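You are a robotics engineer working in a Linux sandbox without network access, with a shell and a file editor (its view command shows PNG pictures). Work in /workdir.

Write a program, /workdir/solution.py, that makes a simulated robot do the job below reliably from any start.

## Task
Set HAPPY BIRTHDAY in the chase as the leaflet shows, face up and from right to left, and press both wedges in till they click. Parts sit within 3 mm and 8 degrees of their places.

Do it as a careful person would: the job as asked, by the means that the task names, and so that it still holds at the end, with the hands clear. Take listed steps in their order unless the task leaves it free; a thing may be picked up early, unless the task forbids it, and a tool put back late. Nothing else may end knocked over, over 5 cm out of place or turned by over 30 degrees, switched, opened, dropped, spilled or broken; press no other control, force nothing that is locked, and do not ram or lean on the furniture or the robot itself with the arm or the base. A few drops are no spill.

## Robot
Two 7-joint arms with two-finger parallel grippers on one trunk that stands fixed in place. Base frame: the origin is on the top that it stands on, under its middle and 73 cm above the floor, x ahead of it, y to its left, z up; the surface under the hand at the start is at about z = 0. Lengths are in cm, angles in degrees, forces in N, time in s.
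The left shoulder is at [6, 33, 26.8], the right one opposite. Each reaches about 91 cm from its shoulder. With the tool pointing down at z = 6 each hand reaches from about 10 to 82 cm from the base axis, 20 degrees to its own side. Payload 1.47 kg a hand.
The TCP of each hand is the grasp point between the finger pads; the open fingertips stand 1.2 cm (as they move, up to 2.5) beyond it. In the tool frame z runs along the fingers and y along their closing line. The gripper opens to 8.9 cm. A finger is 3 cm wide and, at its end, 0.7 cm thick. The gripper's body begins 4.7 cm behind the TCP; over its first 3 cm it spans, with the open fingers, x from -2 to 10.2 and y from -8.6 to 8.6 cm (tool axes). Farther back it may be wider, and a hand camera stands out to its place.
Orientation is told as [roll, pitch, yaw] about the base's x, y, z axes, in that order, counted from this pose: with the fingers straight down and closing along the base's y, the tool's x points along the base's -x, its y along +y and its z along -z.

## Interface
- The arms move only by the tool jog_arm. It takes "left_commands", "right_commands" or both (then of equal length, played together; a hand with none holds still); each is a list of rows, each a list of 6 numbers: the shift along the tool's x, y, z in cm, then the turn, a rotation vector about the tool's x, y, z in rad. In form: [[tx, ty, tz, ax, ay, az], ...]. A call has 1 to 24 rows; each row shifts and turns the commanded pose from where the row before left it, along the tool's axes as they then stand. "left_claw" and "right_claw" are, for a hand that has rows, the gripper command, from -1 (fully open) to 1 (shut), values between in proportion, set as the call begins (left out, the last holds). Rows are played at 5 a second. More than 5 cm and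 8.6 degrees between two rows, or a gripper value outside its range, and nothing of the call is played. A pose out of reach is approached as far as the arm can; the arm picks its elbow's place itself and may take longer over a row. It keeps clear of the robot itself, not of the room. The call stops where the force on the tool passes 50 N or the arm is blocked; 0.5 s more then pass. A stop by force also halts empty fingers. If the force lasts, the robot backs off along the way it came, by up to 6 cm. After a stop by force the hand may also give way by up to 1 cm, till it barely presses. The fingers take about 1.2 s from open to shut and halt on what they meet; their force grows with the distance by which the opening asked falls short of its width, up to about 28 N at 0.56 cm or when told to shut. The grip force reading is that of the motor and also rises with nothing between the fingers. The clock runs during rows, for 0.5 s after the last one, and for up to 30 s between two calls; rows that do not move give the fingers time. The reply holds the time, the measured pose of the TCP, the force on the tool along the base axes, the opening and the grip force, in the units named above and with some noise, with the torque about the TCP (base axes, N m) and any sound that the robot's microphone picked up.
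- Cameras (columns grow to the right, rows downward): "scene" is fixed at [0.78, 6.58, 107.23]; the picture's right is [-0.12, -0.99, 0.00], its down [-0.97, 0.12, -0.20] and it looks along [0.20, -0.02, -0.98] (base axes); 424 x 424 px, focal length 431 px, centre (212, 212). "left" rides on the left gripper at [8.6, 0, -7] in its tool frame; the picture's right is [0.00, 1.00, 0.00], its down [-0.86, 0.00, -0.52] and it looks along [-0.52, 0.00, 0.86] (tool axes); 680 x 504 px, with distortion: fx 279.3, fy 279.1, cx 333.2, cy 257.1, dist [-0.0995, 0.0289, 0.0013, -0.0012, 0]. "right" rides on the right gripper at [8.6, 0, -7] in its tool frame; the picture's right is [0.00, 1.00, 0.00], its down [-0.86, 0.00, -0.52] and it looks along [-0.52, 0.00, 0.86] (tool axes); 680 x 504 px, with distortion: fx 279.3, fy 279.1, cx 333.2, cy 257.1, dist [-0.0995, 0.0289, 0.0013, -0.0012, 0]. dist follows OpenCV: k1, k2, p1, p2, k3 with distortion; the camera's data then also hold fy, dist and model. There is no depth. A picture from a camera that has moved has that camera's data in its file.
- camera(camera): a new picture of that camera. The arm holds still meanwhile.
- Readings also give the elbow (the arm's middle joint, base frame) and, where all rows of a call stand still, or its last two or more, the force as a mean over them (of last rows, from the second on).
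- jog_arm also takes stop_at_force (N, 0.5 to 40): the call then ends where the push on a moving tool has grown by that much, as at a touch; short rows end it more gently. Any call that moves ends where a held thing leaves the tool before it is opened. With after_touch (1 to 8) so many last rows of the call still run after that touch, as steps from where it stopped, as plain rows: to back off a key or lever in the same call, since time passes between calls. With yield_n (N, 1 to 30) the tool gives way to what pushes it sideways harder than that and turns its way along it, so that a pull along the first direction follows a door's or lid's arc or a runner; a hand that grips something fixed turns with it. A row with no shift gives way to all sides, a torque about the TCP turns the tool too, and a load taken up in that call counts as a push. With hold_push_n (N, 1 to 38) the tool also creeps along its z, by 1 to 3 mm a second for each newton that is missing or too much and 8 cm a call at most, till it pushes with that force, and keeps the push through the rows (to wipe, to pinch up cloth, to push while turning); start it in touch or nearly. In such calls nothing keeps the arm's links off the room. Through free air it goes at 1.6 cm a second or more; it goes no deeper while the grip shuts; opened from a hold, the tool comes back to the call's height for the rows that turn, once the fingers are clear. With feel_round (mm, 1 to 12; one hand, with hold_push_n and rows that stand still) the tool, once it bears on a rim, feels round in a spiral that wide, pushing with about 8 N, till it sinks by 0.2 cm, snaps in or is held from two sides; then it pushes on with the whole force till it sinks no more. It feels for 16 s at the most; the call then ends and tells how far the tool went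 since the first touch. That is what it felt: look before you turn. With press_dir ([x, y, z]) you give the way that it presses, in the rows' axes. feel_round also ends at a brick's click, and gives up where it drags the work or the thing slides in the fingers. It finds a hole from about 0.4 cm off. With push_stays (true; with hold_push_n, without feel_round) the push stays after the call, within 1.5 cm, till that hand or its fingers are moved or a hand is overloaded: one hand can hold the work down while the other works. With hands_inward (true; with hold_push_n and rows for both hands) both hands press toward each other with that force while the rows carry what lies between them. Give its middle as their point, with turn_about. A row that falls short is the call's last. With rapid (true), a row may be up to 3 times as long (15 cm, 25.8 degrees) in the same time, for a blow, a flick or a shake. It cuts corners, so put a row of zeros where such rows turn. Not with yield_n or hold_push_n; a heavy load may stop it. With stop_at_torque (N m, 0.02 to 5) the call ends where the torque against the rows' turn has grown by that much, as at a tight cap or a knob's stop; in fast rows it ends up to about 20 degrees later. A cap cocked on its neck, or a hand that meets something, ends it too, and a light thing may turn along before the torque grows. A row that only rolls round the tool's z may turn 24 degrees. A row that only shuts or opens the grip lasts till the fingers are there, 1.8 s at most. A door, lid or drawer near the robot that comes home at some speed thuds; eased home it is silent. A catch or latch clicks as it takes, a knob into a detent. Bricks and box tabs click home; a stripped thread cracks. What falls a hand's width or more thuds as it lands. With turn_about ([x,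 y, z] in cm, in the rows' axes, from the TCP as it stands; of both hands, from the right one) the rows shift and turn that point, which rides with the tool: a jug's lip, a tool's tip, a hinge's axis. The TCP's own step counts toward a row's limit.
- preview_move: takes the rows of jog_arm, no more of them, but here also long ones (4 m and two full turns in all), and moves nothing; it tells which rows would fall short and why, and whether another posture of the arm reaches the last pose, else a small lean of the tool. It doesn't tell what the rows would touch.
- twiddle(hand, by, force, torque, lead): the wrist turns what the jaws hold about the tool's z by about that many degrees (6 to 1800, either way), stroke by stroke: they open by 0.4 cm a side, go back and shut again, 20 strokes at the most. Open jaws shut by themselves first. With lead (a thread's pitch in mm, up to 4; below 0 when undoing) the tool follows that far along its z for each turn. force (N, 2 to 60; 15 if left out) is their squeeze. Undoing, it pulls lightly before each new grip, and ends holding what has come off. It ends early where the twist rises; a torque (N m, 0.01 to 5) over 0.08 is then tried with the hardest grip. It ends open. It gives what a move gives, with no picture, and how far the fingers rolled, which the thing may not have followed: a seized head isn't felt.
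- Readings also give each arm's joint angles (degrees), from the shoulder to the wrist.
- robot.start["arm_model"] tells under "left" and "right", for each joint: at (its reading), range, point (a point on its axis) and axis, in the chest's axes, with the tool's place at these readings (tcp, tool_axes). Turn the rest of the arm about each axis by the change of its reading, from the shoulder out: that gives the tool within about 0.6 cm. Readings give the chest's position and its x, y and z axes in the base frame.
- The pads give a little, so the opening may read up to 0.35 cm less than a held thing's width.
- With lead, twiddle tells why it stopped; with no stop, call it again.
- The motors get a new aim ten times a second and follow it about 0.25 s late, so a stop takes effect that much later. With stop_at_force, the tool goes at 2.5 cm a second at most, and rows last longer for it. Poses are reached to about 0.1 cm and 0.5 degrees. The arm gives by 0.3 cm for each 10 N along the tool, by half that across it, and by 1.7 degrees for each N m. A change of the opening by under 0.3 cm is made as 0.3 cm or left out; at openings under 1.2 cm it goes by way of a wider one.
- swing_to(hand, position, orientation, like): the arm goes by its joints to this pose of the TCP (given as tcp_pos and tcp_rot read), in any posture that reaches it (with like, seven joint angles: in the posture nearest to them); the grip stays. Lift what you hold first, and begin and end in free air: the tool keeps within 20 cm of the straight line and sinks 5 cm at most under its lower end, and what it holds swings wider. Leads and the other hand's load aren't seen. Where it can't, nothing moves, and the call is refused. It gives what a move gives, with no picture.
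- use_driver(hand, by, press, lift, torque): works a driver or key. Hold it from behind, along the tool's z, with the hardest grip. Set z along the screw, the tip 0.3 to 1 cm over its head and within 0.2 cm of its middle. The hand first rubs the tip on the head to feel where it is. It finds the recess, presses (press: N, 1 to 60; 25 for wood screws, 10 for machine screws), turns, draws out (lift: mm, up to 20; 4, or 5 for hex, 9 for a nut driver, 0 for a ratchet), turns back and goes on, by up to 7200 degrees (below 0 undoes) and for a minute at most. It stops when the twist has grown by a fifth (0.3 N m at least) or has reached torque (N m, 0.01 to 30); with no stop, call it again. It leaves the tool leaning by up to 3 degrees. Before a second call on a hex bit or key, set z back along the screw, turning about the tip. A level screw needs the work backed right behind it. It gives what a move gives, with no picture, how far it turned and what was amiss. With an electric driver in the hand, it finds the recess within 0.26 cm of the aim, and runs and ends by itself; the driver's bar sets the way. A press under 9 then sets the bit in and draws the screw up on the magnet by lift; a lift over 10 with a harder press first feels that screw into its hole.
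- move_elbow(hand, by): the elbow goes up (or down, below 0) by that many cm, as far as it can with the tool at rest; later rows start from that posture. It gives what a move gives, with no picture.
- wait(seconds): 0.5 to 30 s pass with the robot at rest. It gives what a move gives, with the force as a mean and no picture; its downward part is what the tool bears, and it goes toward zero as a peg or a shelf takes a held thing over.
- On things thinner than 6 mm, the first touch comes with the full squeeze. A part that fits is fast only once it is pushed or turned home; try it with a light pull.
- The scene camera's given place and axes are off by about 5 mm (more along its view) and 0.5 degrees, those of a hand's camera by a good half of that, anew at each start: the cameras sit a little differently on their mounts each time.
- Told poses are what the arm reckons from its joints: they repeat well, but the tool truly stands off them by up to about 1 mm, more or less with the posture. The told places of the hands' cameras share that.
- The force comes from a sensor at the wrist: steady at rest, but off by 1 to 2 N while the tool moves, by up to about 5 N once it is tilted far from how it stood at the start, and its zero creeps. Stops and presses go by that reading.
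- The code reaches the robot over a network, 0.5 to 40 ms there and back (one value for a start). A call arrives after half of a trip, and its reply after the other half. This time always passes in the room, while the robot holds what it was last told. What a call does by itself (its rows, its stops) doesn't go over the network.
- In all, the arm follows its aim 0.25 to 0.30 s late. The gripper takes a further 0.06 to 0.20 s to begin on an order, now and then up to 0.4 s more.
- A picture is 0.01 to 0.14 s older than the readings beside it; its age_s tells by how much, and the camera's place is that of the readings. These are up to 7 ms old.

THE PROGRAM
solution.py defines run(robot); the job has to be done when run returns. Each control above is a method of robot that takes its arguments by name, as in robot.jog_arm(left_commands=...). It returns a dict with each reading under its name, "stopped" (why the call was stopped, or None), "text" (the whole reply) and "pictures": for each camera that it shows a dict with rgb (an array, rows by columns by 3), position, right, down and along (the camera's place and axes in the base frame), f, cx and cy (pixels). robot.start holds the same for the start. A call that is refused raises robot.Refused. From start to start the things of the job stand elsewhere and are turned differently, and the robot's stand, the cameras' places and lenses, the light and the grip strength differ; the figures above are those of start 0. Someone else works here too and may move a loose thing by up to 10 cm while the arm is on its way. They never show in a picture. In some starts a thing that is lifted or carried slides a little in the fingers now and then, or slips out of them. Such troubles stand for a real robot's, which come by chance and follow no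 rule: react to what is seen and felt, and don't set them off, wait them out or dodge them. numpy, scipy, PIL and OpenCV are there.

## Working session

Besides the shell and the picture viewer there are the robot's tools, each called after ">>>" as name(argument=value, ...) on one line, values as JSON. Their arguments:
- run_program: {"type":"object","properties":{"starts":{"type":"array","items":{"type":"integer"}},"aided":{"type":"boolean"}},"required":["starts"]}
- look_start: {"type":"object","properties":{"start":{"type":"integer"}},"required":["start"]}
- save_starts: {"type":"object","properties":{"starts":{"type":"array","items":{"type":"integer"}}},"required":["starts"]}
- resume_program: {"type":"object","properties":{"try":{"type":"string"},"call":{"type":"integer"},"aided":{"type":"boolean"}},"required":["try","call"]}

Start 0 reads:
time: 0.0
left_tcp_pos: [46.52, 27.3, 26.58]
left_tcp_rot: [0.0, -0.1, 0.2]
left_ft_force: [0.0, 0.0, 0.0]
left_moment: [0.0, 0.0, 0.0]
left_finger_gap: 8.88
left_grip_force: 0.0
left_joint angles: [76.9, -28.1, -58.4, 123.2, -24.7, 73.9, -150.7]
left_elbow: [7.8, 45.1, 54.01]
right_tcp_pos: [37.59, -10.93, 34.17]
right_tcp_rot: [0.0, 0.0, 0.0]
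right_ft_force: [0.0, 0.0, 0.0]
right_moment: [0.0, 0.0, 0.0]
right_finger_gap: 8.88
right_grip_force: 0.1
right_joint angles: [48.0, -18.4, -10.9, 116.5, -3.5, 81.5, -141.8]
right_elbow: [3.8, -36.9, 56.21]
chest position: [-0.0, -0.0, 26.8]
chest axes: [[1.0, 0.0, 0.0], [0.0, 1.0, 0.0], [0.0, 0.0, 1.0]]
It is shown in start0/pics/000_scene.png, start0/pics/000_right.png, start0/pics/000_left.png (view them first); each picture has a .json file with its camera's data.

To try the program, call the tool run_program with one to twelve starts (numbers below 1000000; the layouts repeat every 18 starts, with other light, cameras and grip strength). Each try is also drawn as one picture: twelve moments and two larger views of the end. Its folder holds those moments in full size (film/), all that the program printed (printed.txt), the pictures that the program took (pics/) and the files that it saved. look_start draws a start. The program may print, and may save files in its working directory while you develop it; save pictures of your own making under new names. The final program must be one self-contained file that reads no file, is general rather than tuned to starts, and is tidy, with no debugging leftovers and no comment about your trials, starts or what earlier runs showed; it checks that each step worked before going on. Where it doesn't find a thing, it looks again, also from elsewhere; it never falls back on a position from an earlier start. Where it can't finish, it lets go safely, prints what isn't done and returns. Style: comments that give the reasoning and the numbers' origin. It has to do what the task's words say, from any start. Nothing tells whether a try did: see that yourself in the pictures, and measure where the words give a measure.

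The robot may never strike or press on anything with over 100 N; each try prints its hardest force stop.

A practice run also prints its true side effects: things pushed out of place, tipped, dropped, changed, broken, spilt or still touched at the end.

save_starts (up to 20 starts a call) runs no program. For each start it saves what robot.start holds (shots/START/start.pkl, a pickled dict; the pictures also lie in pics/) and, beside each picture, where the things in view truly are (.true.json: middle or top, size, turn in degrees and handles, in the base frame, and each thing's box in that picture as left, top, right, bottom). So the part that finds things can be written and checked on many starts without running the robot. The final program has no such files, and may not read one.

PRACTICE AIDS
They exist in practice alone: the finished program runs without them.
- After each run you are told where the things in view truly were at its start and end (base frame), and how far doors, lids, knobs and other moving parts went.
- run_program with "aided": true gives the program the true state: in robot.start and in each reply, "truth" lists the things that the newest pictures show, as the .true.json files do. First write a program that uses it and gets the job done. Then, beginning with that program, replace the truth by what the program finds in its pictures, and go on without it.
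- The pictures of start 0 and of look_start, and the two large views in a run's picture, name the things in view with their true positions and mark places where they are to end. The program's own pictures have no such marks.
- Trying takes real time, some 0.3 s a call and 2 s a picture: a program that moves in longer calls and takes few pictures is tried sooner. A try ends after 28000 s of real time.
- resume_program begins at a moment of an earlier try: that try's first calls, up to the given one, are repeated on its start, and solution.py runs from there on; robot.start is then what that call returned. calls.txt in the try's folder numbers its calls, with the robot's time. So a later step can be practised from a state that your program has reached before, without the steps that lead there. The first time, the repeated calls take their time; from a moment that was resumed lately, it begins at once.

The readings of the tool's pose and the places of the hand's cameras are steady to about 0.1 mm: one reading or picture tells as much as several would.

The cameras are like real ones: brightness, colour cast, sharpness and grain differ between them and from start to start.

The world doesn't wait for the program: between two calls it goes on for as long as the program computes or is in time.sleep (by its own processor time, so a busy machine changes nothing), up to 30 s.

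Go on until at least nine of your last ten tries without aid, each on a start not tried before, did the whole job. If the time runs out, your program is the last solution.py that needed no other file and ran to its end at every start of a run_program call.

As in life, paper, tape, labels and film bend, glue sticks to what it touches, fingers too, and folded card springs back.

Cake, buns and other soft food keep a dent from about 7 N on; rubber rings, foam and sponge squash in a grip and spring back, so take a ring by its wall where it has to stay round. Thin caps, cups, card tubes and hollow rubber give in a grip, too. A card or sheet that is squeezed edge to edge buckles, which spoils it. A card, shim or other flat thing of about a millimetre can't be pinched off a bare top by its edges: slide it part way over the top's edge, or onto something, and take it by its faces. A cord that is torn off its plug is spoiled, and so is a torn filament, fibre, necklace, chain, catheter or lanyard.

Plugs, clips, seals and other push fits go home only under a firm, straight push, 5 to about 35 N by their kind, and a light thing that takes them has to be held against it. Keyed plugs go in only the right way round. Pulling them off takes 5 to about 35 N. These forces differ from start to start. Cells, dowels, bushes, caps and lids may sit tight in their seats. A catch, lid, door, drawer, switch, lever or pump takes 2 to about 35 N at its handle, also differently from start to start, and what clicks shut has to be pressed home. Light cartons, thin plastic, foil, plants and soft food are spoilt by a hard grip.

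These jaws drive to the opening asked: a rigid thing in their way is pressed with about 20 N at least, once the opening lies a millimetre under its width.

```bash
cd /workdir; ls -laR . | head -50; cat start0/pics/*.json; nproc; free -g; python3 -c "import cv2, scipy, numpy, sys; print(cv2.__version__, scipy.__version__, numpy.__version__, sys.version)"; pip list 2>/dev/null
```

```text
.:
total 16
drwxr-xr-x  4 agent agent 4096 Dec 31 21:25 .
drwxr-xr-x 22 root  root  4096 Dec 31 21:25 ..
drwxr-xr-x  2 agent agent 4096 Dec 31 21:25 pics
drwxr-xr-x  3 agent agent 4096 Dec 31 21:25 start0

./pics:
total 8
drwxr-xr-x 2 agent agent 4096 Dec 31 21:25 .
drwxr-xr-x 4 agent agent 4096 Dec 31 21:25 ..

./start0:
total 12
drwxr-xr-x 3 agent agent 4096 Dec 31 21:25 .
drwxr-xr-x 4 agent agent 4096 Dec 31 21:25 ..
drwxr-xr-x 2 agent agent 4096 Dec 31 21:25 pics

./start0/pics:
total 1228
drwxr-xr-x 2 agent agent   4096 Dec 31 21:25 .
drwxr-xr-x 3 agent agent   4096 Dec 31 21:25 ..
-rw-r--r-- 1 agent agent    269 Jan  1  1970 000_left.json
-rw-r--r-- 1 agent agent 479839 Jan  1  1970 000_left.png
-rw-r--r-- 1 agent agent    269 Jan  1  1970 000_right.json
-rw-r--r-- 1 agent agent 476494 Jan  1  1970 000_right.png
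-rw-r--r-- 1 agent agent    194 Jan  1  1970 000_scene.json
-rw-r--r-- 1 agent agent 271262 Jan  1  1970 000_scene.png
{"position": [37.93, 27.24, 33.62], "right": [-0.0044, 1.0, 0.002], "down": [0.8552, 0.0027, 0.5182], "along": [0.5182, 0.004, -0.8552], "f": 279.3, "cx": 333.2, "cy": 257.1, "fy": 279.1, "dist": [-0.0995, 0.0289, 0.0013, -0.0012, 0], "model": "radial", "age_s": 0.037}{"position": [29.03, -10.94, 41.09], "right": [-0.0007, 1.0, 0.0012], "down": [0.856, -0.0001, 0.517], "along": [0.517, 0.0014, -0.856], "f": 279.3, "cx": 333.2, "cy": 257.1, "fy": 279.1, "dist": [-0.0995, 0.0289, 0.0013, -0.0012, 0], "model": "radial", "age_s": 0.052}{"position": [0.78, 6.58, 107.23], "right": [-0.1206, -0.9927, 0.0], "down": [-0.9725, 0.1181, -0.2005], "along": [0.199, -0.0242, -0.9797], "f": 430.8, "cx": 212.0, "cy": 212.0, "age_s": 0.041}2
               total        used        free      shared  buff/cache   available
Mem:               3           0           3           0           0           3
Swap:              0           0           0
4.12.0 1.16.1 2.3.5 3.13.15 (main, Aug  5 2026, 12:25:43) [GCC 15.3.0]
```

View /workdir/start0/pics/000_scene.png

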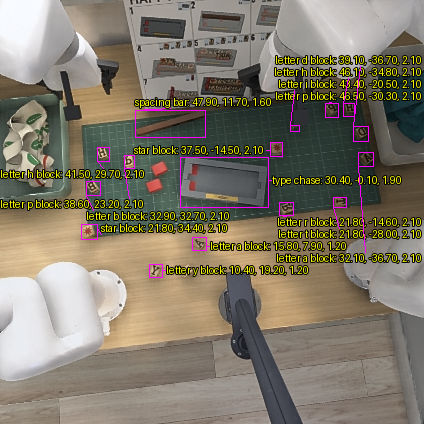

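View /workdir/start0/pics/000_right.png

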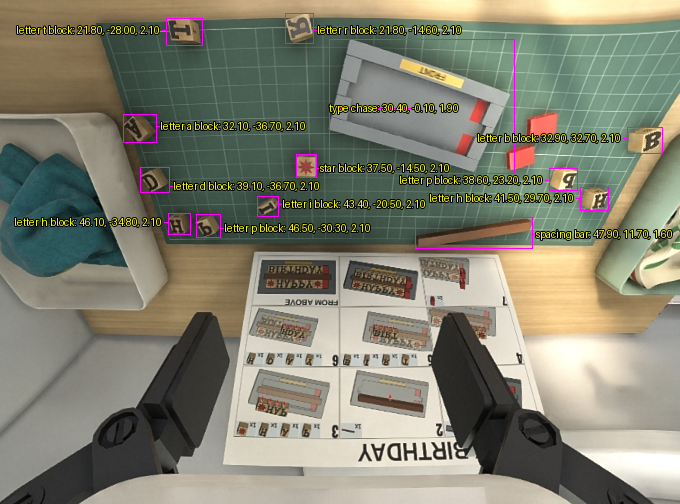

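View /workdir/start0/pics/000_left.png

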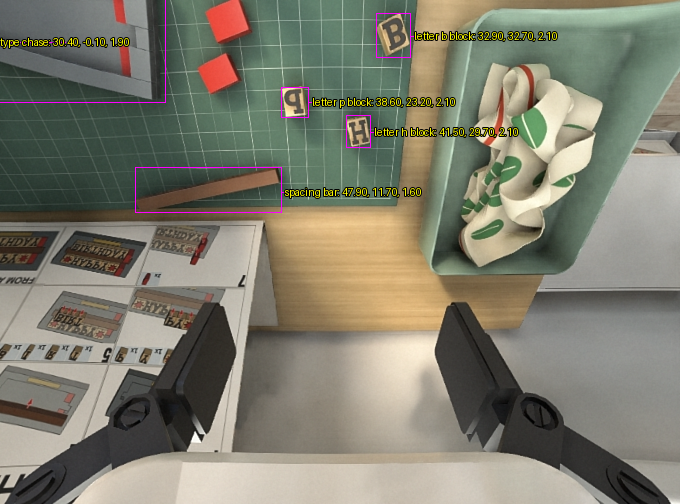

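>>> save_starts(starts=[0,1,2,3,4,5,6,7,8,9,10,11,12,13,14,15,16,17])

```text
shots/0: start.pkl, pics/000_scene.true.json, pics/000_right.true.json, pics/000_left.true.json
shots/1: start.pkl, pics/000_scene.true.json, pics/000_right.true.json, pics/000_left.true.json
shots/2: start.pkl, pics/000_scene.true.json, pics/000_right.true.json, pics/000_left.true.json
shots/3: start.pkl, pics/000_scene.true.json, pics/000_right.true.json, pics/000_left.true.json
shots/4: start.pkl, pics/000_scene.true.json, pics/000_right.true.json, pics/000_left.true.json
shots/5: start.pkl, pics/000_scene.true.json, pics/000_right.true.json, pics/000_left.true.json
shots/6: start.pkl, pics/000_scene.true.json, pics/000_right.true.json, pics/000_left.true.json
shots/7: start.pkl, pics/000_scene.true.json, pics/000_right.true.json, pics/000_left.true.json
shots/8: start.pkl, pics/000_scene.true.json, pics/000_right.true.json, pics/000_left.true.json
shots/9: start.pkl, pics/000_scene.true.json, pics/000_right.true.json, pics/000_left.true.json
shots/10: start.pkl, pics/000_scene.true.json, pics/000_right.true.json, pics/000_left.true.json
shots/11: start.pkl, pics/000_scene.true.json, pics/000_right.true.json, pics/000_left.true.json
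shots/12: start.pkl, pics/000_scene.true.json, pics/000_right.true.json, pics/000_left.true.json
shots/13: start.pkl, pics/000_scene.true.json, pics/000_right.true.json, pics/000_left.true.json
shots/14: start.pkl, pics/000_scene.true.json, pics/000_right.true.json, pics/000_left.true.json
shots/15: start.pkl, pics/000_scene.true.json, pics/000_right.true.json, pics/000_left.true.json
shots/16: start.pkl, pics/000_scene.true.json, pics/000_right.true.json, pics/000_left.true.json
shots/17: start.pkl, pics/000_scene.true.json, pics/000_right.true.json, pics/000_left.true.json
```

>>> look_start(start=1)

```text
time: 0.0
left_tcp_pos: [38.25, 8.47, 33.12]
left_tcp_rot: [0.0, 0.0, 0.0]
left_ft_force: [0.0, 0.0, 0.0]
left_moment: [0.0, 0.0, 0.0]
left_finger_gap: 8.88
left_grip_force: 0.0
left_joint angles: [47.7, -14.6, -9.0, 115.0, -2.3, 79.4, -140.6]
left_elbow: [5.01, 35.31, 56.49]
right_tcp_pos: [40.58, -22.28, 26.88]
right_tcp_rot: [-0.1, -0.1, 0.1]
right_ft_force: [0.0, 0.0, 0.0]
right_moment: [0.0, 0.0, 0.0]
right_finger_gap: 8.88
right_grip_force: 0.1
right_joint angles: [77.4, -36.7, -48.1, 130.7, -27.2, 77.2, -138.0]
right_elbow: [6.61, -48.22, 52.41]
chest position: [0.0, 0.02, 26.79]
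chest axes: [[1.0, 0.0004, 0.0], [-0.0004, 1.0, 0.0], [0.0, 0.0, 1.0]]
pictures: runs/002_start1/pics/000_scene.png, runs/002_start1/pics/000_right.png, runs/002_start1/pics/000_left.png
```

```bash
cd /workdir; ls -R shots/0; cat shots/0/pics/000_scene.true.json; echo; python3 -c "
import pickle
d=pickle.load(open('shots/0/start.pkl','rb'))
for k,v in d.items():
    if k=='pictures':
        for c,p in v.items(): print(c,{a:(b if a!='rgb' else b.shape) for a,b in p.items()})
    else: print(k,':',v)
"
```

```text
shots/0:
pics
start.pkl

shots/0/pics:
000_left.json
000_left.png
000_left.true.json
000_right.json
000_right.png
000_right.true.json
000_scene.json
000_scene.png
000_scene.true.json
{"time_s": 0.0, "things": [{"name": "type chase", "centre": [30.4, -0.1, 1.9], "size": [20.8, 10.2, 2.0], "yaw": -104.0, "tilt": 0, "foot_top_z": [0.9, 2.9], "box": [180, 157, 268, 207]}, {"name": "spacing bar", "centre": [47.9, 11.7, 1.6], "size": [18.3, 1.6, 1.4], "yaw": -80.0, "tilt": 0, "foot_top_z": [0.9, 2.3], "box": [135, 110, 205, 137]}, {"name": "star block", "centre": [37.5, -14.5, 2.1], "size": [2.6, 2.6, 2.3], "yaw": 178.0, "tilt": 0, "foot_top_z": [0.9, 3.2], "box": [270, 142, 282, 156]}, {"name": "letter h block", "centre": [41.5, 29.7, 2.1], "size": [2.0, 2.6, 2.3], "yaw": -77.0, "tilt": 0, "foot_top_z": [0.9, 3.2], "box": [97, 147, 109, 161]}, {"name": "letter a block", "centre": [15.8, 7.9, 1.2], "size": [2.0, 2.6, 2.3], "yaw": -41.0, "tilt": 0, "foot_top_z": [0.0, 2.3], "box": [192, 237, 206, 250]}, {"name": "letter p block", "centre": [38.6, 23.2, 2.1], "size": [2.0, 2.6, 2.3], "yaw": 95.0, "tilt": 0, "foot_top_z": [0.9, 3.2], "box": [124, 155, 134, 168]}, {"name": "letter p block", "centre": [46.5, -30.3, 2.1], "size": [2.0, 2.6, 2.3], "yaw": -71.0, "tilt": 0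, "foot_top_z": [0.9, 3.2], "box": [325, 103, 338, 117]}, {"name": "letter y block", "centre": [10.4, 19.2, 1.2], "size": [2.0, 2.6, 2.3], "yaw": -121.0, "tilt": 0, "foot_top_z": [0.0, 2.3], "box": [149, 264, 162, 277]}, {"name": "star block", "centre": [21.8, 34.4, 2.1], "size": [2.6, 2.6, 2.3], "yaw": -71.0, "tilt": 0, "foot_top_z": [0.9, 3.2], "box": [81, 224, 97, 239]}, {"name": "letter b block", "centre": [32.9, 32.7, 2.1], "size": [2.0, 2.6, 2.3], "yaw": -65.0, "tilt": 0, "foot_top_z": [0.9, 3.2], "box": [86, 181, 100, 195]}, {"name": "letter i block", "centre": [43.4, -20.5, 2.1], "size": [1.3, 2.6, 2.3], "yaw": 28.0, "tilt": 0, "foot_top_z": [0.9, 3.2], "box": [290, 125, 299, 131]}, {"name": "letter r block", "centre": [21.8, -14.6, 2.1], "size": [2.0, 2.6, 2.3], "yaw": 15.0, "tilt": 0, "foot_top_z": [0.9, 3.2], "box": [279, 202, 293, 215]}, {"name": "letter t block", "centre": [21.8, -28.0, 2.1], "size": [2.0, 2.6, 2.3], "yaw": 178.0, "tilt": 0, "foot_top_z": [0.9, 3.2], "box": [333, 197, 346, 207]}, {"name": "letter h block", "centre": [46.1, -34.8, 2.1], "size": [2.0, 2.6, 2.3], "yaw": 89.0, "tilt": 0, "foot_top_z": [0.9, 3.2], "box": [343, 103, 354, 116]}, {"name": "letter d block", "centre": [39.1, -36.7, 2.1], "size": [2.0, 2.6, 2.3], "yaw": -70.0, "tilt": 0, "foot_top_z": [0.9, 3.2], "box": [353, 126, 368, 141]}, {"name": "letter a block", "centre": [32.1, -36.7, 2.1], "size": [2.0, 2.6, 2.3], "yaw": -58.0, "tilt": 0, "foot_top_z": [0.9, 3.2], "box": [358, 152, 373, 166]}]}
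stopped : None
text : time: 0.0
left_tcp_pos: [46.52, 27.3, 26.58]
left_tcp_rot: [0.0, -0.1, 0.2]
left_ft_force: [0.0, 0.0, 0.0]
left_moment: [0.0, 0.0, 0.0]
left_finger_gap: 8.88
left_grip_force: 0.0
left_joint angles: [76.9, -28.1, -58.4, 123.2, -24.7, 73.9, -150.7]
left_elbow: [7.8, 45.1, 54.01]
right_tcp_pos: [37.59, -10.93, 34.17]
right_tcp_rot: [0.0, 0.0, 0.0]
right_ft_force: [0.0, 0.0, 0.0]
right_moment: [0.0, 0.0, 0.0]
right_finger_gap: 8.88
right_grip_force: 0.1
right_joint angles: [48.0, -18.4, -10.9, 116.5, -3.5, 81.5, -141.8]
right_elbow: [3.8, -36.9, 56.21]
chest position: [-0.0, -0.0, 26.8]
chest axes: [[1.0, 0.0, 0.0], [0.0, 1.0, 0.0], [0.0, 0.0, 1.0]]
time : 0.0
left_tcp_pos : [46.52, 27.3, 26.58]
left_tcp_rot : [0.0, -0.1, 0.2]
left_ft_force : [0.0, 0.0, 0.0]
left_moment : [0.0, 0.0, 0.0]
left_finger_gap : 8.88
left_grip_force : 0.0
left_joint angles : [76.9, -28.1, -58.4, 123.2, -24.7, 73.9, -150.7]
left_elbow : [7.8, 45.1, 54.01]
right_tcp_pos : [37.59, -10.93, 34.17]
right_tcp_rot : [0.0, 0.0, 0.0]
right_ft_force : [0.0, 0.0, 0.0]
right_moment : [0.0, 0.0, 0.0]
right_finger_gap : 8.88
right_grip_force : 0.1
right_joint angles : [48.0, -18.4, -10.9, 116.5, -3.5, 81.5, -141.8]
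right_elbow : [3.8, -36.9, 56.21]
chest position : [-0.0, -0.0, 26.8]
chest axes : [[1.0, 0.0, 0.0], [0.0, 1.0, 0.0], [0.0, 0.0, 1.0]]
scene {'position': array([  0.78,   6.58, 107.23]), 'right': array([-0.1206, -0.9927,  0.    ]), 'down': array([-0.9725,  0.1181, -0.2005]), 'along': array([ 0.199 , -0.0242, -0.9797]), 'f': 430.8, 'cx': 212.0, 'cy': 212.0, 'age_s': 0.041, 'rgb': (424, 424, 3)}
right {'position': array([ 29.03, -10.94,  41.09]), 'right': array([-7.0e-04,  1.0e+00,  1.2e-03]), 'down': array([ 8.56e-01, -1.00e-04,  5.17e-01]), 'along': array([ 0.517 ,  0.0014, -0.856 ]), 'f': 279.3, 'cx': 333.2, 'cy': 257.1, 'fy': 279.1, 'dist': array([-0.0995,  0.0289,  0.0013, -0.0012,  0.    ]), 'model': 'radial', 'age_s': 0.052, 'rgb': (504, 680, 3)}
left {'position': array([37.93, 27.24, 33.62]), 'right': array([-0.0044,  1.    ,  0.002 ]), 'down': array([0.8552, 0.0027, 0.5182]), 'along': array([ 0.5182,  0.004 , -0.8552]), 'f': 279.3, 'cx': 333.2, 'cy': 257.1, 'fy': 279.1, 'dist': array([-0.0995,  0.0289,  0.0013, -0.0012,  0.    ]), 'model': 'radial', 'age_s': 0.037, 'rgb': (504, 680, 3)}
arm_model : {'left': {'at': [76.94, -28.07, -58.4, 123.17, -24.71, 73.92, -150.73], 'range': [[-175.0, 175.0], [-116.0, 118.0], [-175.0, 175.0], [-3.0, 181.0], [-175.0, 175.0], [-95.0, 178.0], [-175.0, 175.0]], 'point': [[6.0, 33.0, 0.0], [6.0, 33.0, 0.0], [2.88, 46.43, 25.86], [7.79, 45.08, 27.15], [39.83, 30.97, 24.46], [39.83, 30.97, 24.46], [46.49, 27.29, 14.76]], 'axis': [[0.0, 0.0, -1.0], [0.9741, 0.226, 0.0], [0.1063, -0.4584, -0.8824], [0.3406, 0.8505, -0.4008], [-0.8402, 0.4667, 0.2763], [0.4859, 0.874, 0.001], [-0.0011, -0.0006, 1.0]], 'slides': [False, False, False, False, False, False, False], 'tcp': [46.5, 27.3, -0.22], 'tool_axes': [[-1.0, -0.0035, -0.0011], [-0.0035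, 1.0, 0.0006], [0.0011, 0.0006, -1.0]]}, 'right': {'at': [48.04, -18.38, -10.9, 116.53, -3.46, 81.55, -141.8], 'range': [[-175.0, 175.0], [-116.0, 118.0], [-175.0, 175.0], [-3.0, 181.0], [-175.0, 175.0], [-95.0, 178.0], [-175.0, 175.0]], 'point': [[6.0, -33.0, 0.0], [6.0, -33.0, 0.0], [-0.18, -39.87, 27.81], [3.83, -36.9, 29.43], [31.64, -15.61, 32.05], [31.64, -15.61, 32.05], [37.61, -10.91, 22.35]], 'axis': [[0.0, 0.0, 1.0], [-0.7437, 0.6686, 0.0], [-0.2108, -0.2345, 0.949], [-0.6103, 0.7899, 0.0596], [0.7774, 0.6117, -0.1469], [-0.6184, 0.7859, 0.0], [0.0001, 0.0, -1.0]], 'slides': [False, False, False, False, False, False, False], 'tcp': [37.61, -10.91, 7.37], 'tool_axes': [[-1.0, 0.0, -0.0001], [0.0, 1.0, 0.0], [0.0001, 0.0, -1.0]]}}
```

View /workdir/runs/002_start1/pics/000_left.png

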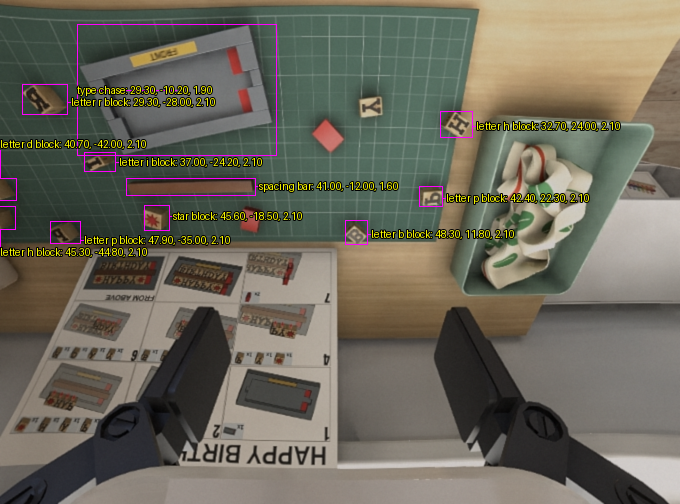

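```bash
cd /workdir; mkdir -p tmp; python3 -c "
import pickle, numpy as np, cv2, json
ims=[]
for s in range(18):
    d=pickle.load(open(f'shots/{s}/start.pkl','rb'))
    im=d['pictures']['scene']['rgb'][0:330,:,::-1].copy()
    cv2.putText(im,str(s),(5,320),0,1,(0,0,255),2)
    ims.append(im)
    t=json.load(open(f'shots/{s}/pics/000_scene.true.json'))['things']
    print(s, d['left_tcp_pos'], d['right_tcp_pos'], d['chest position'], len(t), [(x['name'],x['centre'],x['yaw']) for x in t if 'block' not in x['name']], sorted(set(tuple(x['size']) for x in t)), sorted(set(tuple(x['foot_top_z']) for x in t if 'block' in x['name'])))
for k in range(2):
    cv2.imwrite(f'tmp/m{k}.png', np.vstack([np.hstack(ims[9*k+3*r:9*k+3*r+3]) for r in range(3)]))
"
```

```text
0 [46.52, 27.3, 26.58] [37.59, -10.93, 34.17] [-0.0, -0.0, 26.8] 16 [('type chase', [30.4, -0.1, 1.9], -104.0), ('spacing bar', [47.9, 11.7, 1.6], -80.0)] [(1.3, 2.6, 2.3), (2.0, 2.6, 2.3), (2.6, 2.6, 2.3), (18.3, 1.6, 1.4), (20.8, 10.2, 2.0)] [(0.0, 2.3), (0.9, 3.2)]
1 [38.25, 8.47, 33.12] [40.58, -22.28, 26.88] [0.0, 0.02, 26.79] 16 [('type chase', [29.3, -10.2, 1.9], -81.0), ('spacing bar', [41.0, -12.0, 1.6], -90.0)] [(1.3, 2.6, 2.3), (2.0, 2.6, 2.3), (2.6, 2.6, 2.3), (18.3, 1.6, 1.4), (20.8, 10.2, 2.0)] [(0.0, 2.3), (0.9, 3.2)]
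2 [38.41, 7.44, 28.87] [36.83, -28.06, 34.37] [-0.01, 0.0, 26.8] 16 [('type chase', [29.5, -12.0, 1.9], -90.0), ('spacing bar', [44.3, -10.2, 1.6], -63.0)] [(1.3, 2.6, 2.3), (2.0, 2.6, 2.3), (2.6, 2.6, 2.3), (18.3, 1.6, 1.4), (20.8, 10.2, 2.0)] [(-0.1, 3.6), (0.0, 2.0), (0.0, 2.3), (0.9, 3.2)]
3 [44.0, 44.69, 33.02] [49.3, -2.66, 34.34] [-0.01, 0.02, 26.81] 16 [('type chase', [29.5, 3.0, 1.9], -90.0), ('spacing bar', [45.6, 23.7, 1.6], 76.0)] [(1.3, 2.6, 2.3), (2.0, 2.6, 2.3), (2.6, 2.6, 2.3), (18.3, 1.6, 1.4), (20.8, 10.2, 2.0)] [(0.0, 2.3), (0.9, 3.2)]
4 [36.13, 15.08, 33.64] [42.79, -17.5, 25.6] [0.0, 0.0, 26.79] 16 [('type chase', [29.5, -2.0, 1.9], -90.0), ('spacing bar', [44.3, -1.3, 1.6], 89.0)] [(1.3, 2.6, 2.3), (2.0, 2.6, 2.3), (2.6, 2.6, 2.3), (18.3, 1.6, 1.4), (20.8, 10.2, 2.0)] [(0.0, 2.3), (0.0, 3.2), (0.9, 3.2)]
5 [38.97, 3.58, 29.85] [38.21, -26.05, 33.63] [-0.0, 0.01, 26.79] 16 [('type chase', [29.7, -14.5, 1.9], -90.0), ('spacing bar', [44.5, -12.8, 1.6], 102.0)] [(1.3, 2.6, 2.3), (2.0, 2.6, 2.3), (2.6, 2.6, 2.3), (18.3, 1.6, 1.4), (20.8, 10.2, 2.0)] [(0.0, 2.0), (0.0, 2.3), (0.9, 3.2)]
6 [38.44, -7.46, 31.37] [44.01, -49.01, 31.06] [-0.02, -0.01, 26.81] 16 [('type chase', [24.5, -17.0, 1.9], -90.0), ('spacing bar', [42.1, 2.2, 1.6], -106.0)] [(1.3, 2.6, 2.3), (2.0, 2.6, 2.3), (2.6, 2.6, 2.3), (18.3, 1.6, 1.4), (20.8, 10.2, 2.0)] [(0.0, 2.0), (0.0, 2.3), (0.9, 3.2)]
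7 [39.01, 3.36, 30.79] [37.97, -26.29, 35.76] [-0.0, 0.0, 26.82] 16 [('type chase', [29.5, -12.0, 1.9], -90.0), ('spacing bar', [37.3, -20.3, 1.6], 88.0)] [(1.3, 2.6, 2.3), (2.0, 2.6, 2.3), (2.6, 2.6, 2.3), (18.3, 1.6, 1.4), (20.8, 10.2, 2.0)] [(0.0, 2.0), (0.0, 2.3), (0.9, 3.2)]
8 [38.97, 4.4, 33.05] [43.12, -38.92, 31.15] [-0.02, -0.0, 26.79] 16 [('type chase', [29.5, -12.0, 1.9], -90.0), ('spacing bar', [49.2, -1.9, 1.6], 88.0)] [(1.3, 2.6, 2.3), (2.0, 2.6, 2.3), (2.6, 2.6, 2.3), (18.3, 1.6, 1.4), (20.8, 10.2, 2.0)] [(0.0, 2.0), (0.0, 2.3), (0.9, 3.2)]
9 [38.0, 9.42, 29.63] [44.29, -38.63, 29.31] [-0.01, -0.01, 26.81] 16 [('type chase', [29.5, -12.0, 1.9], -90.0), ('spacing bar', [46.7, 0.5, 1.6], -94.0)] [(1.3, 2.6, 2.3), (2.0, 2.6, 2.3), (2.6, 2.6, 2.3), (18.3, 1.6, 1.4), (20.8, 10.2, 2.0)] [(0.0, 2.3), (0.0, 3.3), (0.9, 3.2)]
10 [44.06, 14.2, 25.44] [37.22, -27.52, 33.68] [-0.0, -0.0, 26.8] 16 [('type chase', [29.5, -12.0, 1.9], -90.0), ('spacing bar', [31.0, -26.8, 1.6], -8.0), ('locking wedge', [35.6, 3.8, 1.6], -174.0)] [(1.3, 2.6, 2.3), (1.4, 2.5, 3.4), (2.0, 2.6, 2.3), (2.6, 2.6, 2.3), (18.3, 1.6, 1.4), (20.8, 10.2, 2.0)] [(0.0, 2.3), (0.9, 3.2)]
11 [34.4, 18.77, 34.52] [37.44, -11.36, 31.13] [-0.02, -0.01, 26.8] 16 [('type chase', [32.0, -0.6, 1.9], 84.0), ('spacing bar', [41.0, -2.0, 1.6], -90.0)] [(1.3, 2.6, 2.3), (2.0, 2.6, 2.3), (2.6, 2.6, 2.3), (18.3, 1.6, 1.4), (20.8, 10.2, 2.0)] [(0.0, 2.3), (0.9, 3.2)]
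12 [46.26, 1.16, 29.02] [20.2, -58.71, 27.52] [-0.01, -0.0, 26.8] 16 [('type chase', [29.5, -12.0, 1.9], -90.0), ('spacing bar', [47.8, -19.8, 1.6], -87.0)] [(1.3, 2.6, 2.3), (2.0, 2.6, 2.3), (2.6, 2.6, 2.3), (18.3, 1.6, 1.4), (20.8, 10.2, 2.0)] [(0.0, 2.3), (0.9, 3.2)]
13 [49.92, -2.83, 30.12] [18.66, -70.92, 25.93] [-0.01, 0.01, 26.82] 16 [('type chase', [29.5, -22.0, 1.9], -90.0), ('spacing bar', [43.8, -22.5, 1.6], 60.0)] [(1.3, 2.6, 2.3), (2.0, 2.6, 2.3), (2.6, 2.6, 2.3), (18.3, 1.6, 1.4), (20.8, 10.2, 2.0)] [(0.0, 2.3), (0.0, 2.6), (0.9, 3.2)]
14 [46.16, 3.59, 22.94] [35.5, -29.7, 33.75] [0.0, -0.01, 26.8] 16 [('type chase', [29.5, -12.0, 1.9], -90.0), ('spacing bar', [46.2, 7.2, 1.6], -96.0)] [(1.3, 2.6, 2.3), (2.0, 2.6, 2.3), (2.6, 2.6, 2.3), (18.3, 1.6, 1.4), (20.8, 10.2, 2.0)] [(0.0, 2.3), (0.0, 3.1), (0.0, 3.4), (0.9, 3.2)]
15 [45.98, 41.82, 33.05] [46.25, -1.1, 27.68] [-0.01, 0.0, 26.79] 16 [('type chase', [29.5, 3.0, 1.9], -90.0), ('spacing bar', [41.6, -1.5, 1.6], -62.0)] [(1.3, 2.6, 2.3), (2.0, 2.6, 2.3), (2.6, 2.6, 2.3), (18.3, 1.6, 1.4), (20.8, 10.2, 2.0)] [(0.0, 2.3), (0.9, 3.2)]
16 [44.0, 49.64, 32.8] [53.16, -2.28, 25.81] [0.0, 0.01, 26.8] 16 [('type chase', [24.5, 3.0, 1.9], -90.0), ('spacing bar', [36.0, 3.0, 1.6], -90.0)] [(1.3, 2.6, 2.3), (2.0, 2.6, 2.3), (2.6, 2.6, 2.3), (18.3, 1.6, 1.4), (20.8, 10.2, 2.0)] [(0.0, 2.3), (0.9, 3.2)]
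17 [42.42, 51.56, 30.46] [46.19, 2.61, 28.17] [-0.0, 0.0, 26.82] 16 [('type chase', [29.8, 5.8, 1.9], 72.0), ('spacing bar', [41.0, 8.0, 1.6], -90.0)] [(1.3, 2.6, 2.3), (2.0, 2.6, 2.3), (2.6, 2.6, 2.3), (18.3, 1.6, 1.4), (20.8, 10.2, 2.0)] [(0.0, 2.3), (0.0, 2.6), (0.9, 3.2)]
```

View /workdir/tmp/m0.png

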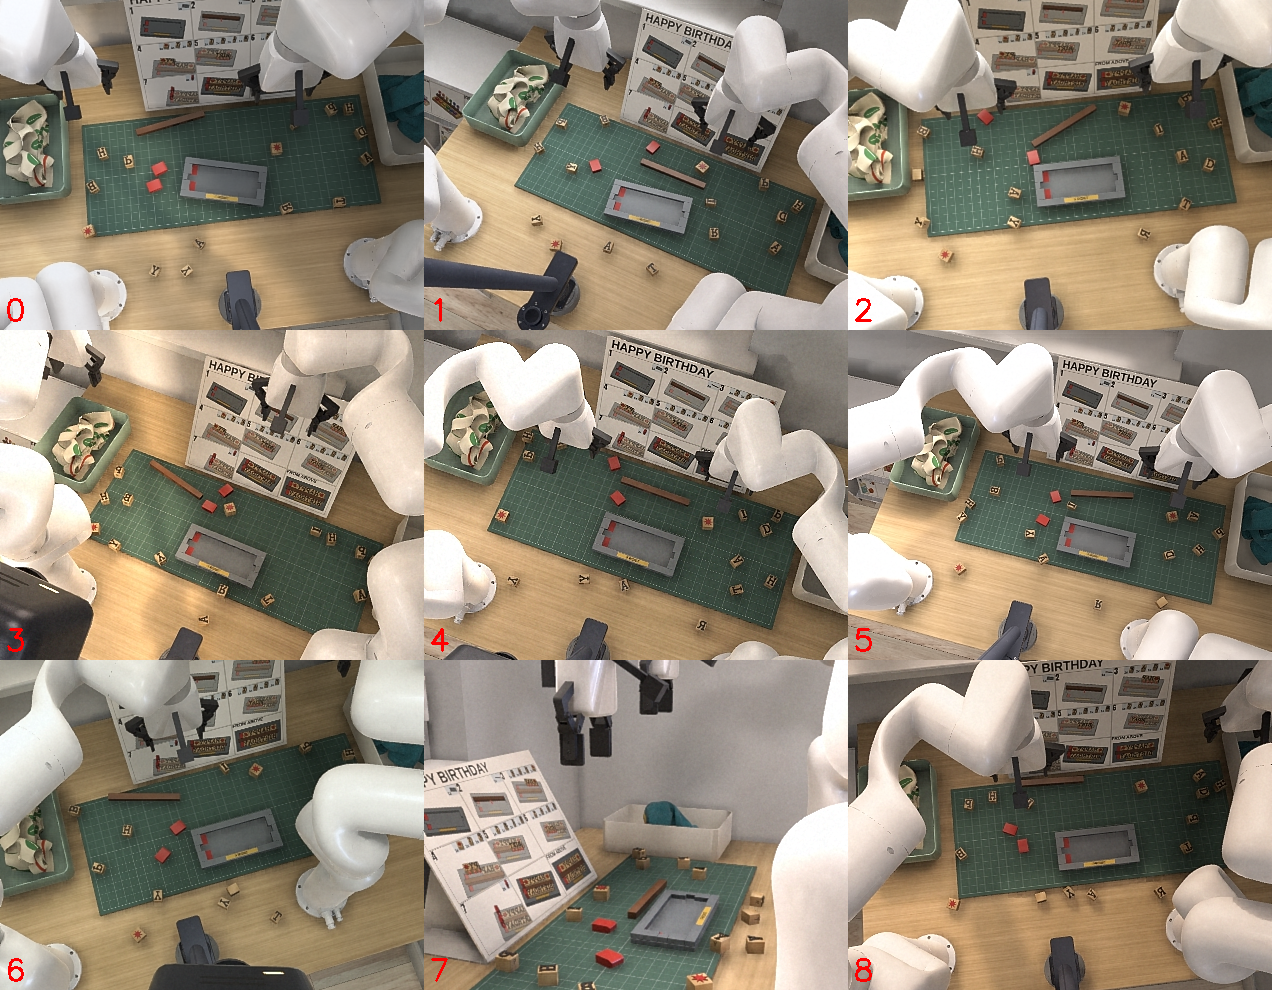

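View /workdir/tmp/m1.png

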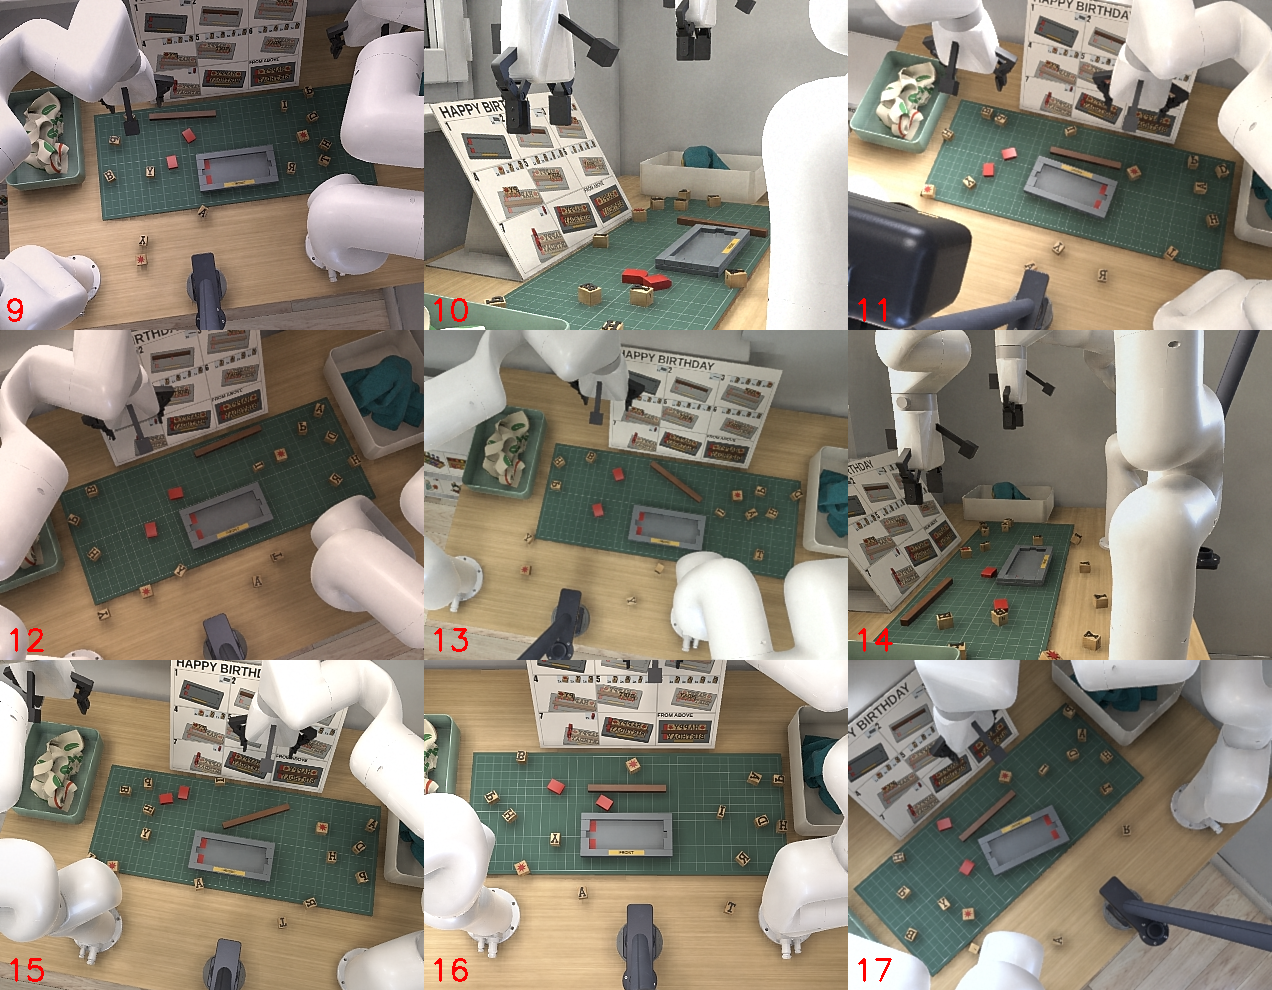

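```bash
cd /workdir; python3 -c "
import pickle, numpy as np, cv2, json
for s in range(18):
    T={}
    for c in ('scene','left','right'):
        for x in json.load(open(f'shots/{s}/pics/000_{c}.true.json'))['things']:
            T[(x['name'],tuple(x['centre']))]=x
    print(s,len(T), ' '.join(f\"{x['name'].replace('letter ','').replace(' block','').replace('locking ','').replace('spacing ','').replace('type ','')}({x['centre'][0]:.0f},{x['centre'][1]:.0f})\" for x in T.values()))
    for x in T.values():
        if x['tilt']!=0 or 'wedge' in x['name']: print('      ',{k:v for k,v in x.items() if k!='box'})
"
```

```text
0 16 chase(30,-0) bar(48,12) star(38,-14) h(42,30) a(16,8) p(39,23) p(46,-30) y(10,19) star(22,34) b(33,33) i(43,-20) r(22,-15) t(22,-28) h(46,-35) d(39,-37) a(32,-37)
1 16 chase(29,-10) bar(41,-12) star(46,-18) h(33,24) a(16,-6) p(42,22) p(48,-35) y(14,14) star(10,6) b(48,12) i(37,-24) r(29,-28) t(15,-18) h(45,-45) d(41,-42) a(32,-43)
2 16 chase(30,-12) bar(44,-10) star(47,-25) h(40,11) a(28,3) p(36,27) p(48,-41) y(24,26) star(16,21) b(46,24) i(40,-33) r(15,-26) t(21,-36) h(40,-47) d(30,-44) a(33,-37)
       {'name': 'letter p block', 'centre': [35.9, 26.6, 1.0], 'size': [2.0, 2.6, 2.3], 'yaw': 3.0, 'tilt': 90, 'foot_top_z': [0.0, 2.0]}
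       {'name': 'letter y block', 'centre': [24.0, 25.8, 1.8], 'size': [2.0, 2.6, 2.3], 'yaw': -29.0, 'tilt': 32, 'foot_top_z': [-0.1, 3.6]}
3 16 chase(30,3) bar(46,24) star(43,6) h(32,38) a(13,0) p(41,39) p(45,-29) y(21,29) star(23,36) b(34,32) i(46,-17) r(21,-1) t(23,-12) h(46,-21) d(44,-33) a(34,-32)
4 16 chase(30,-2) bar(44,-1) star(40,-16) h(47,35) a(19,-2) p(42,32) p(48,-32) y(11,24) star(25,32) b(48,26) i(46,-24) r(16,-23) t(27,-28) h(31,-35) d(44,-31) a(34,-26)
       {'name': 'letter a block', 'centre': [18.8, -2.2, 1.6], 'size': [2.0, 2.6, 2.3], 'yaw': -52.0, 'tilt': 18, 'foot_top_z': [0.0, 3.2]}
5 16 chase(30,-14) bar(44,-13) star(42,-34) h(32,24) a(21,-1) p(47,19) p(41,-48) y(27,24) star(13,21) b(38,18) i(38,-5) r(13,-19) t(18,-36) h(35,-43) d(31,-35) a(44,-40)
       {'name': 'letter t block', 'centre': [17.6, -35.5, 1.0], 'size': [2.0, 2.6, 2.3], 'yaw': 121.0, 'tilt': 90, 'foot_top_z': [0.0, 2.0]}
6 16 chase(24,-17) bar(42,2) star(41,-27) h(34,8) a(12,-12) p(27,17) p(44,-42) y(16,5) star(8,12) b(43,20) i(44,-20) t(3,-20) h(38,-52) d(32,-53) a(33,-45) y(10,-9)
       {'name': 'letter a block', 'centre': [12.5, -12.5, 1.0], 'size': [2.0, 2.6, 2.3], 'yaw': -168.0, 'tilt': 90, 'foot_top_z': [0.0, 2.0]}
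7 16 chase(30,-12) bar(37,-20) star(46,-19) h(41,13) a(16,-7) p(49,12) p(36,-42) y(17,20) star(21,10) b(34,16) i(47,-8) r(18,-28) t(18,-19) h(48,-46) d(44,-39) a(31,-36)
       {'name': 'letter r block', 'centre': [18.1, -27.5, 1.0], 'size': [2.0, 2.6, 2.3], 'yaw': -4.0, 'tilt': 90, 'foot_top_z': [0.0, 2.0]}
       {'name': 'letter t block', 'centre': [18.2, -18.7, 1.0], 'size': [2.0, 2.6, 2.3], 'yaw': 40.0, 'tilt': 90, 'foot_top_z': [0.0, 2.0]}
8 16 chase(30,-12) bar(49,-2) star(45,-26) h(46,14) a(18,-9) p(45,20) p(34,-38) y(18,4) star(19,26) b(32,23) i(43,4) r(16,-27) t(27,-35) h(43,-47) d(41,-42) a(46,-42)
       {'name': 'letter y block', 'centre': [18.3, 3.9, 1.0], 'size': [2.0, 2.6, 2.3], 'yaw': 159.0, 'tilt': 90, 'foot_top_z': [0.0, 2.0]}
9 16 chase(30,-12) bar(47,0) star(36,-31) h(48,15) a(19,-2) p(42,20) p(49,-35) y(14,15) star(9,16) b(32,22) i(46,-28) r(28,-26) t(29,-36) h(33,-37) d(41,-35) a(44,-47)
       {'name': 'letter a block', 'centre': [19.2, -1.5, 1.6], 'size': [2.0, 2.6, 2.3], 'yaw': -126.0, 'tilt': 21, 'foot_top_z': [0.0, 3.3]}
10 16 chase(30,-12) bar(31,-27) star(48,-27) h(30,23) a(21,-0) p(47,22) p(45,-47) star(22,27) b(38,13) i(48,-9) t(21,-38) h(48,-37) d(43,-39) a(38,-44) y(32,11) wedge(36,4)
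       {'name': 'locking wedge', 'centre': [35.6, 3.8, 1.6], 'size': [1.4, 2.5, 3.4], 'yaw': -174.0, 'tilt': 90, 'foot_top_z': [0.9, 2.3]}
11 16 chase(32,-1) bar(41,-2) star(40,-15) h(38,34) a(10,3) p(46,22) p(47,-28) y(26,24) star(22,33) b(47,26) i(48,4) r(13,-13) t(22,-27) h(32,-35) d(46,-36) a(40,-31)
12 16 chase(30,-12) bar(48,-20) star(39,-31) h(32,21) a(12,-13) p(42,23) p(44,-39) y(18,24) star(19,12) b(47,17) i(38,-24) r(28,-41) t(16,-20) h(31,-47) d(39,-44) a(47,-45)
13 16 chase(30,-22) bar(44,-22) star(42,-40) h(44,12) a(18,-22) p(37,12) p(45,-47) y(20,16) star(11,15) b(47,3) i(36,-36) r(13,-41) t(26,-48) h(39,-51) d(45,-58) a(38,-45)
       {'name': 'letter a block', 'centre': [17.7, -21.6, 1.3], 'size': [2.0, 2.6, 2.3], 'yaw': -114.0, 'tilt': 90, 'foot_top_z': [0.0, 2.6]}
14 16 chase(30,-12) bar(46,7) star(47,-18) h(40,16) a(16,-14) p(34,24) p(46,-35) y(13,18) star(19,24) b(30,13) i(43,-22) r(19,-33) t(30,-29) h(48,-40) d(41,-44) a(42,-40)
       {'name': 'star block', 'centre': [19.3, 24.5, 1.7], 'size': [2.6, 2.6, 2.3], 'yaw': -135.0, 'tilt': 21, 'foot_top_z': [0.0, 3.4]}
       {'name': 'letter r block', 'centre': [18.9, -33.0, 1.5], 'size': [2.0, 2.6, 2.3], 'yaw': -107.0, 'tilt': 23, 'foot_top_z': [0.0, 3.1]}
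15 16 chase(30,3) bar(42,-2) star(41,-19) h(38,27) a(21,10) p(46,28) p(30,-30) y(22,38) star(22,32) b(43,34) i(50,10) r(21,-18) t(15,-12) h(34,-22) d(37,-29) a(44,-31)
16 16 chase(24,3) bar(36,3) star(42,2) h(29,30) a(11,13) p(33,34) p(38,-32) star(17,26) b(44,28) i(30,-19) r(19,-23) t(8,-20) h(27,-33) d(28,-28) a(38,-27) y(23,19)
17 16 chase(30,6) bar(41,8) star(45,-2) h(48,31) a(6,17) p(40,36) p(47,-27) y(18,33) star(26,28) b(31,42) i(40,-11) r(14,-15) t(25,-19) h(31,-25) d(38,-19) a(40,-25)
       {'name': 'letter y block', 'centre': [18.3, 32.9, 1.3], 'size': [2.0, 2.6, 2.3], 'yaw': 112.0, 'tilt': 90, 'foot_top_z': [0.0, 2.6]}
```

```bash
cd /workdir; mkdir -p dev; cat > dev/base.py <<'EOF'
import numpy as np, cv2, pickle
from scipy.spatial.transform import Rotation as Rot
R0 = np.diag([-1.0, 1.0, -1.0])
def rpy(r=0, p=0, y=0):
    return Rot.from_euler('xyz', [r, p, y], degrees=True).as_matrix() @ R0
def to_rpy(R):
    return Rot.from_matrix(R @ R0).as_euler('xyz', degrees=True)
def project(pic, P):
    P = np.asarray(P, float) - pic['position']
    z = P @ pic['along']; x = P @ pic['right'] / z; y = P @ pic['down'] / z
    if 'dist' in pic:
        k1, k2, p1, p2, k3 = pic['dist']; r2 = x*x + y*y; g = 1 + k1*r2 + k2*r2*r2 + k3*r2**3
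        x, y = x*g + 2*p1*x*y + p2*(r2 + 2*x*x), y*g + p1*(r2 + 2*y*y) + 2*p2*x*y
    return np.stack([pic['cx'] + pic['f']*x, pic['cy'] + pic.get('fy', pic['f'])*y], -1)
def rays(pic, uv):
    uv = np.asarray(uv, float).reshape(-1, 1, 2)
    K = np.array([[pic['f'], 0, pic['cx']], [0, pic.get('fy', pic['f']), pic['cy']], [0, 0, 1]])
    n = cv2.undistortPointsIter(uv, K, np.asarray(pic.get('dist', np.zeros(5)), float), None, None, (3, 30, 1e-9)).reshape(-1, 2)
    return n[:, :1]*pic['right'] + n[:, 1:]*pic['down'] + pic['along']
def on_z(pic, uv, z):
    d = rays(pic, uv); t = (z - pic['position'][2]) / d[:, 2]
    return pic['position'] + d*t[:, None]
def tri(obs):
    A = np.zeros((3, 3)); b = np.zeros(3)
    for pic, uv in obs:
        d = rays(pic, uv)[0]; d /= np.linalg.norm(d); M = np.eye(3) - np.outer(d, d); A += M; b += M @ pic['position']
    return np.linalg.solve(A, b)
class Bot:
    def __init__(s, robot):
        s.r = robot; s.last = robot.start; s.pics = []
    def pose(s, h):
        return np.array(s.last[h + '_tcp_pos'], float), rpy(*s.last[h + '_tcp_rot'])
    def rows(s, p0, Ra, p1, Rb, step=4.5, astep=8):
        rv = Rot.from_matrix(Ra.T @ Rb).as_rotvec()
        n = int(max(1, np.ceil(np.linalg.norm(p1 - p0)/step), np.ceil(np.degrees(np.linalg.norm(rv))/astep)))
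        out = []; R = Ra; dR = Rot.from_rotvec(rv/n).as_matrix()
        for i in range(n):
            out.append([float(v) for v in (*(R.T @ (p1 - p0)/n), *(rv/n))]); R = R @ dR
        return out
    def jog(s, h, rows, claw=None, **kw):
        for i in range(0, len(rows), 24):
            a = {h + '_commands': rows[i:i+24]}
            if claw is not None: a[h + '_claw'] = claw
            s.last = s.r.jog_arm(**a, **kw)
            if s.last['stopped']: print('STOPPED', s.last['stopped']); break
        return s.last
    def go(s, h, p, R, claw=None, step=4.5, **kw):
        p0, Ra = s.pose(h)
        s.jog(h, s.rows(p0, Ra, np.array(p, float), R, step), claw, **kw)
        p1, Rb = s.pose(h)
        print('go', h, np.round(p, 2), 'err', np.round(p1 - p, 2), np.round(np.degrees(Rot.from_matrix(Rb @ R.T).as_rotvec()), 1), 't', s.last['time'], s.last[h + '_joint angles'], s.last[h + '_ft_force'], s.last[h + '_finger_gap'])
    def look(s, h, tag=''):
        s.last = s.r.camera(camera=h); p = s.last['pictures'][h]; p['tag'] = tag; p['hand'] = h
        if h != 'scene': p['tcp'] = s.pose(h); p['gap'] = s.last[h + '_finger_gap']
        p['truth'] = s.last.get('truth')
        s.pics.append(p); return p
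    def view(s, h, target, dist, R, tag=''):
        along = R @ np.array([-0.517, 0, 0.856])
        cam = np.array(target, float) - along*dist
        s.go(h, cam - R @ np.array([8.6, 0, -7]), R)
        return s.look(h, tag)
    def save(s):
        pickle.dump(s.pics, open('pics.pkl', 'wb'))
EOF
python3 - <<'EOF'
import sys; sys.path.insert(0,'dev')
from base import *
d=pickle.load(open('shots/0/start.pkl','rb'))['pictures']
print(tri([(d['right'],(497,254)),(d['left'],(262,221))]))
print(on_z(d['right'],[(497,254),(254,253)],0.9))
print(tri([(d['right'],(527,425)),(d['left'],(238,440))]))
print(tri([(d['right'],(423,305)),(d['left'],(133,288))]))
for s in (1,16,3):
  d=pickle.load(open(f'shots/{s}/start.pkl','rb'))['pictures']
  cv2.imwrite(f'tmp/s{s}.png',np.hstack([d['left']['rgb'],d['right']['rgb']])[:,:,::-1])
EOF
```

```text
[52.91625089 18.00806551  0.10983237]
[[ 52.65035404  17.47905691   0.9       ]
 [ 52.49336583 -24.15682175   0.9       ]]
[69.25073956 17.46047339 20.45890025]
[57.8625076   3.23365374  7.95524529]
```

```bash
cd /workdir; cat dev/base.py > solution.py; cat >> solution.py <<'EOF'

def run(robot):
    b = Bot(robot)
    up = np.array([np.cos(np.radians(51)), 0, np.sin(np.radians(51))])
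    b.go('left', [40, 40, 30], rpy(0, 0, 0))
    for s in (4.5, 13, 21):
        for y in (-17, -3, 11):
            b.view('right', np.array([52.8, y, 0]) + up*s, 18, rpy(0, -20, 0), f'leaf{s}_{y}')
    b.go('right', [35, 0, 20], rpy(0, 0, 0))
    b.view('right', [30.4, -0.1, 2], 18, rpy(0, 31, -14), 'chase_top')
    b.view('right', [32.3, 7.5, 2], 14.5, rpy(0, 20, -14), 'chase_left')
    b.view('right', [28.5, -7.5, 2], 14.5, rpy(0, 20, -14), 'chase_right')
    b.view('right', [32.3, 7.5, 2], 14, rpy(0, 0, -14), 'chase_left2')
    b.view('right', [32.3, 7.5, 2], 14, rpy(0, 0, 30), 'chase_left3')
    b.view('right', [32.3, 7.5, 2], 14, rpy(0, 0, 76), 'chase_left4')
    b.view('right', [34.5, 16.5, 2], 14, rpy(0, 0, 76), 'wedges')
    b.view('right', [34.5, 16.5, 2], 14, rpy(0, 0, 30), 'wedges2')
    b.view('right', [34.5, 16.5, 2], 14, rpy(0, 0, -14), 'wedges3')
    b.view('right', [28.5, -7.5, 2], 14, rpy(0, 0, -60), 'chase_right2')
    b.view('right', [28.5, -7.5, 2], 14, rpy(0, 0, -104), 'chase_right3')
    b.view('right', [37.5, -14.5, 2], 14, rpy(0, 0, -60), 'star')
    b.view('right', [43.4, -20.5, 2], 14, rpy(0, 0, -30), 'i')
    b.view('right', [46.3, -32.5, 2], 14, rpy(0, 0, 0), 'ph')
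    b.view('right', [35.5, -36.7, 2], 14, rpy(0, 0, 0), 'da')
    b.go('right', [35, -20, 25], rpy(0, 0, 0))
    b.save()
EOF
```

```text
(no output)
```

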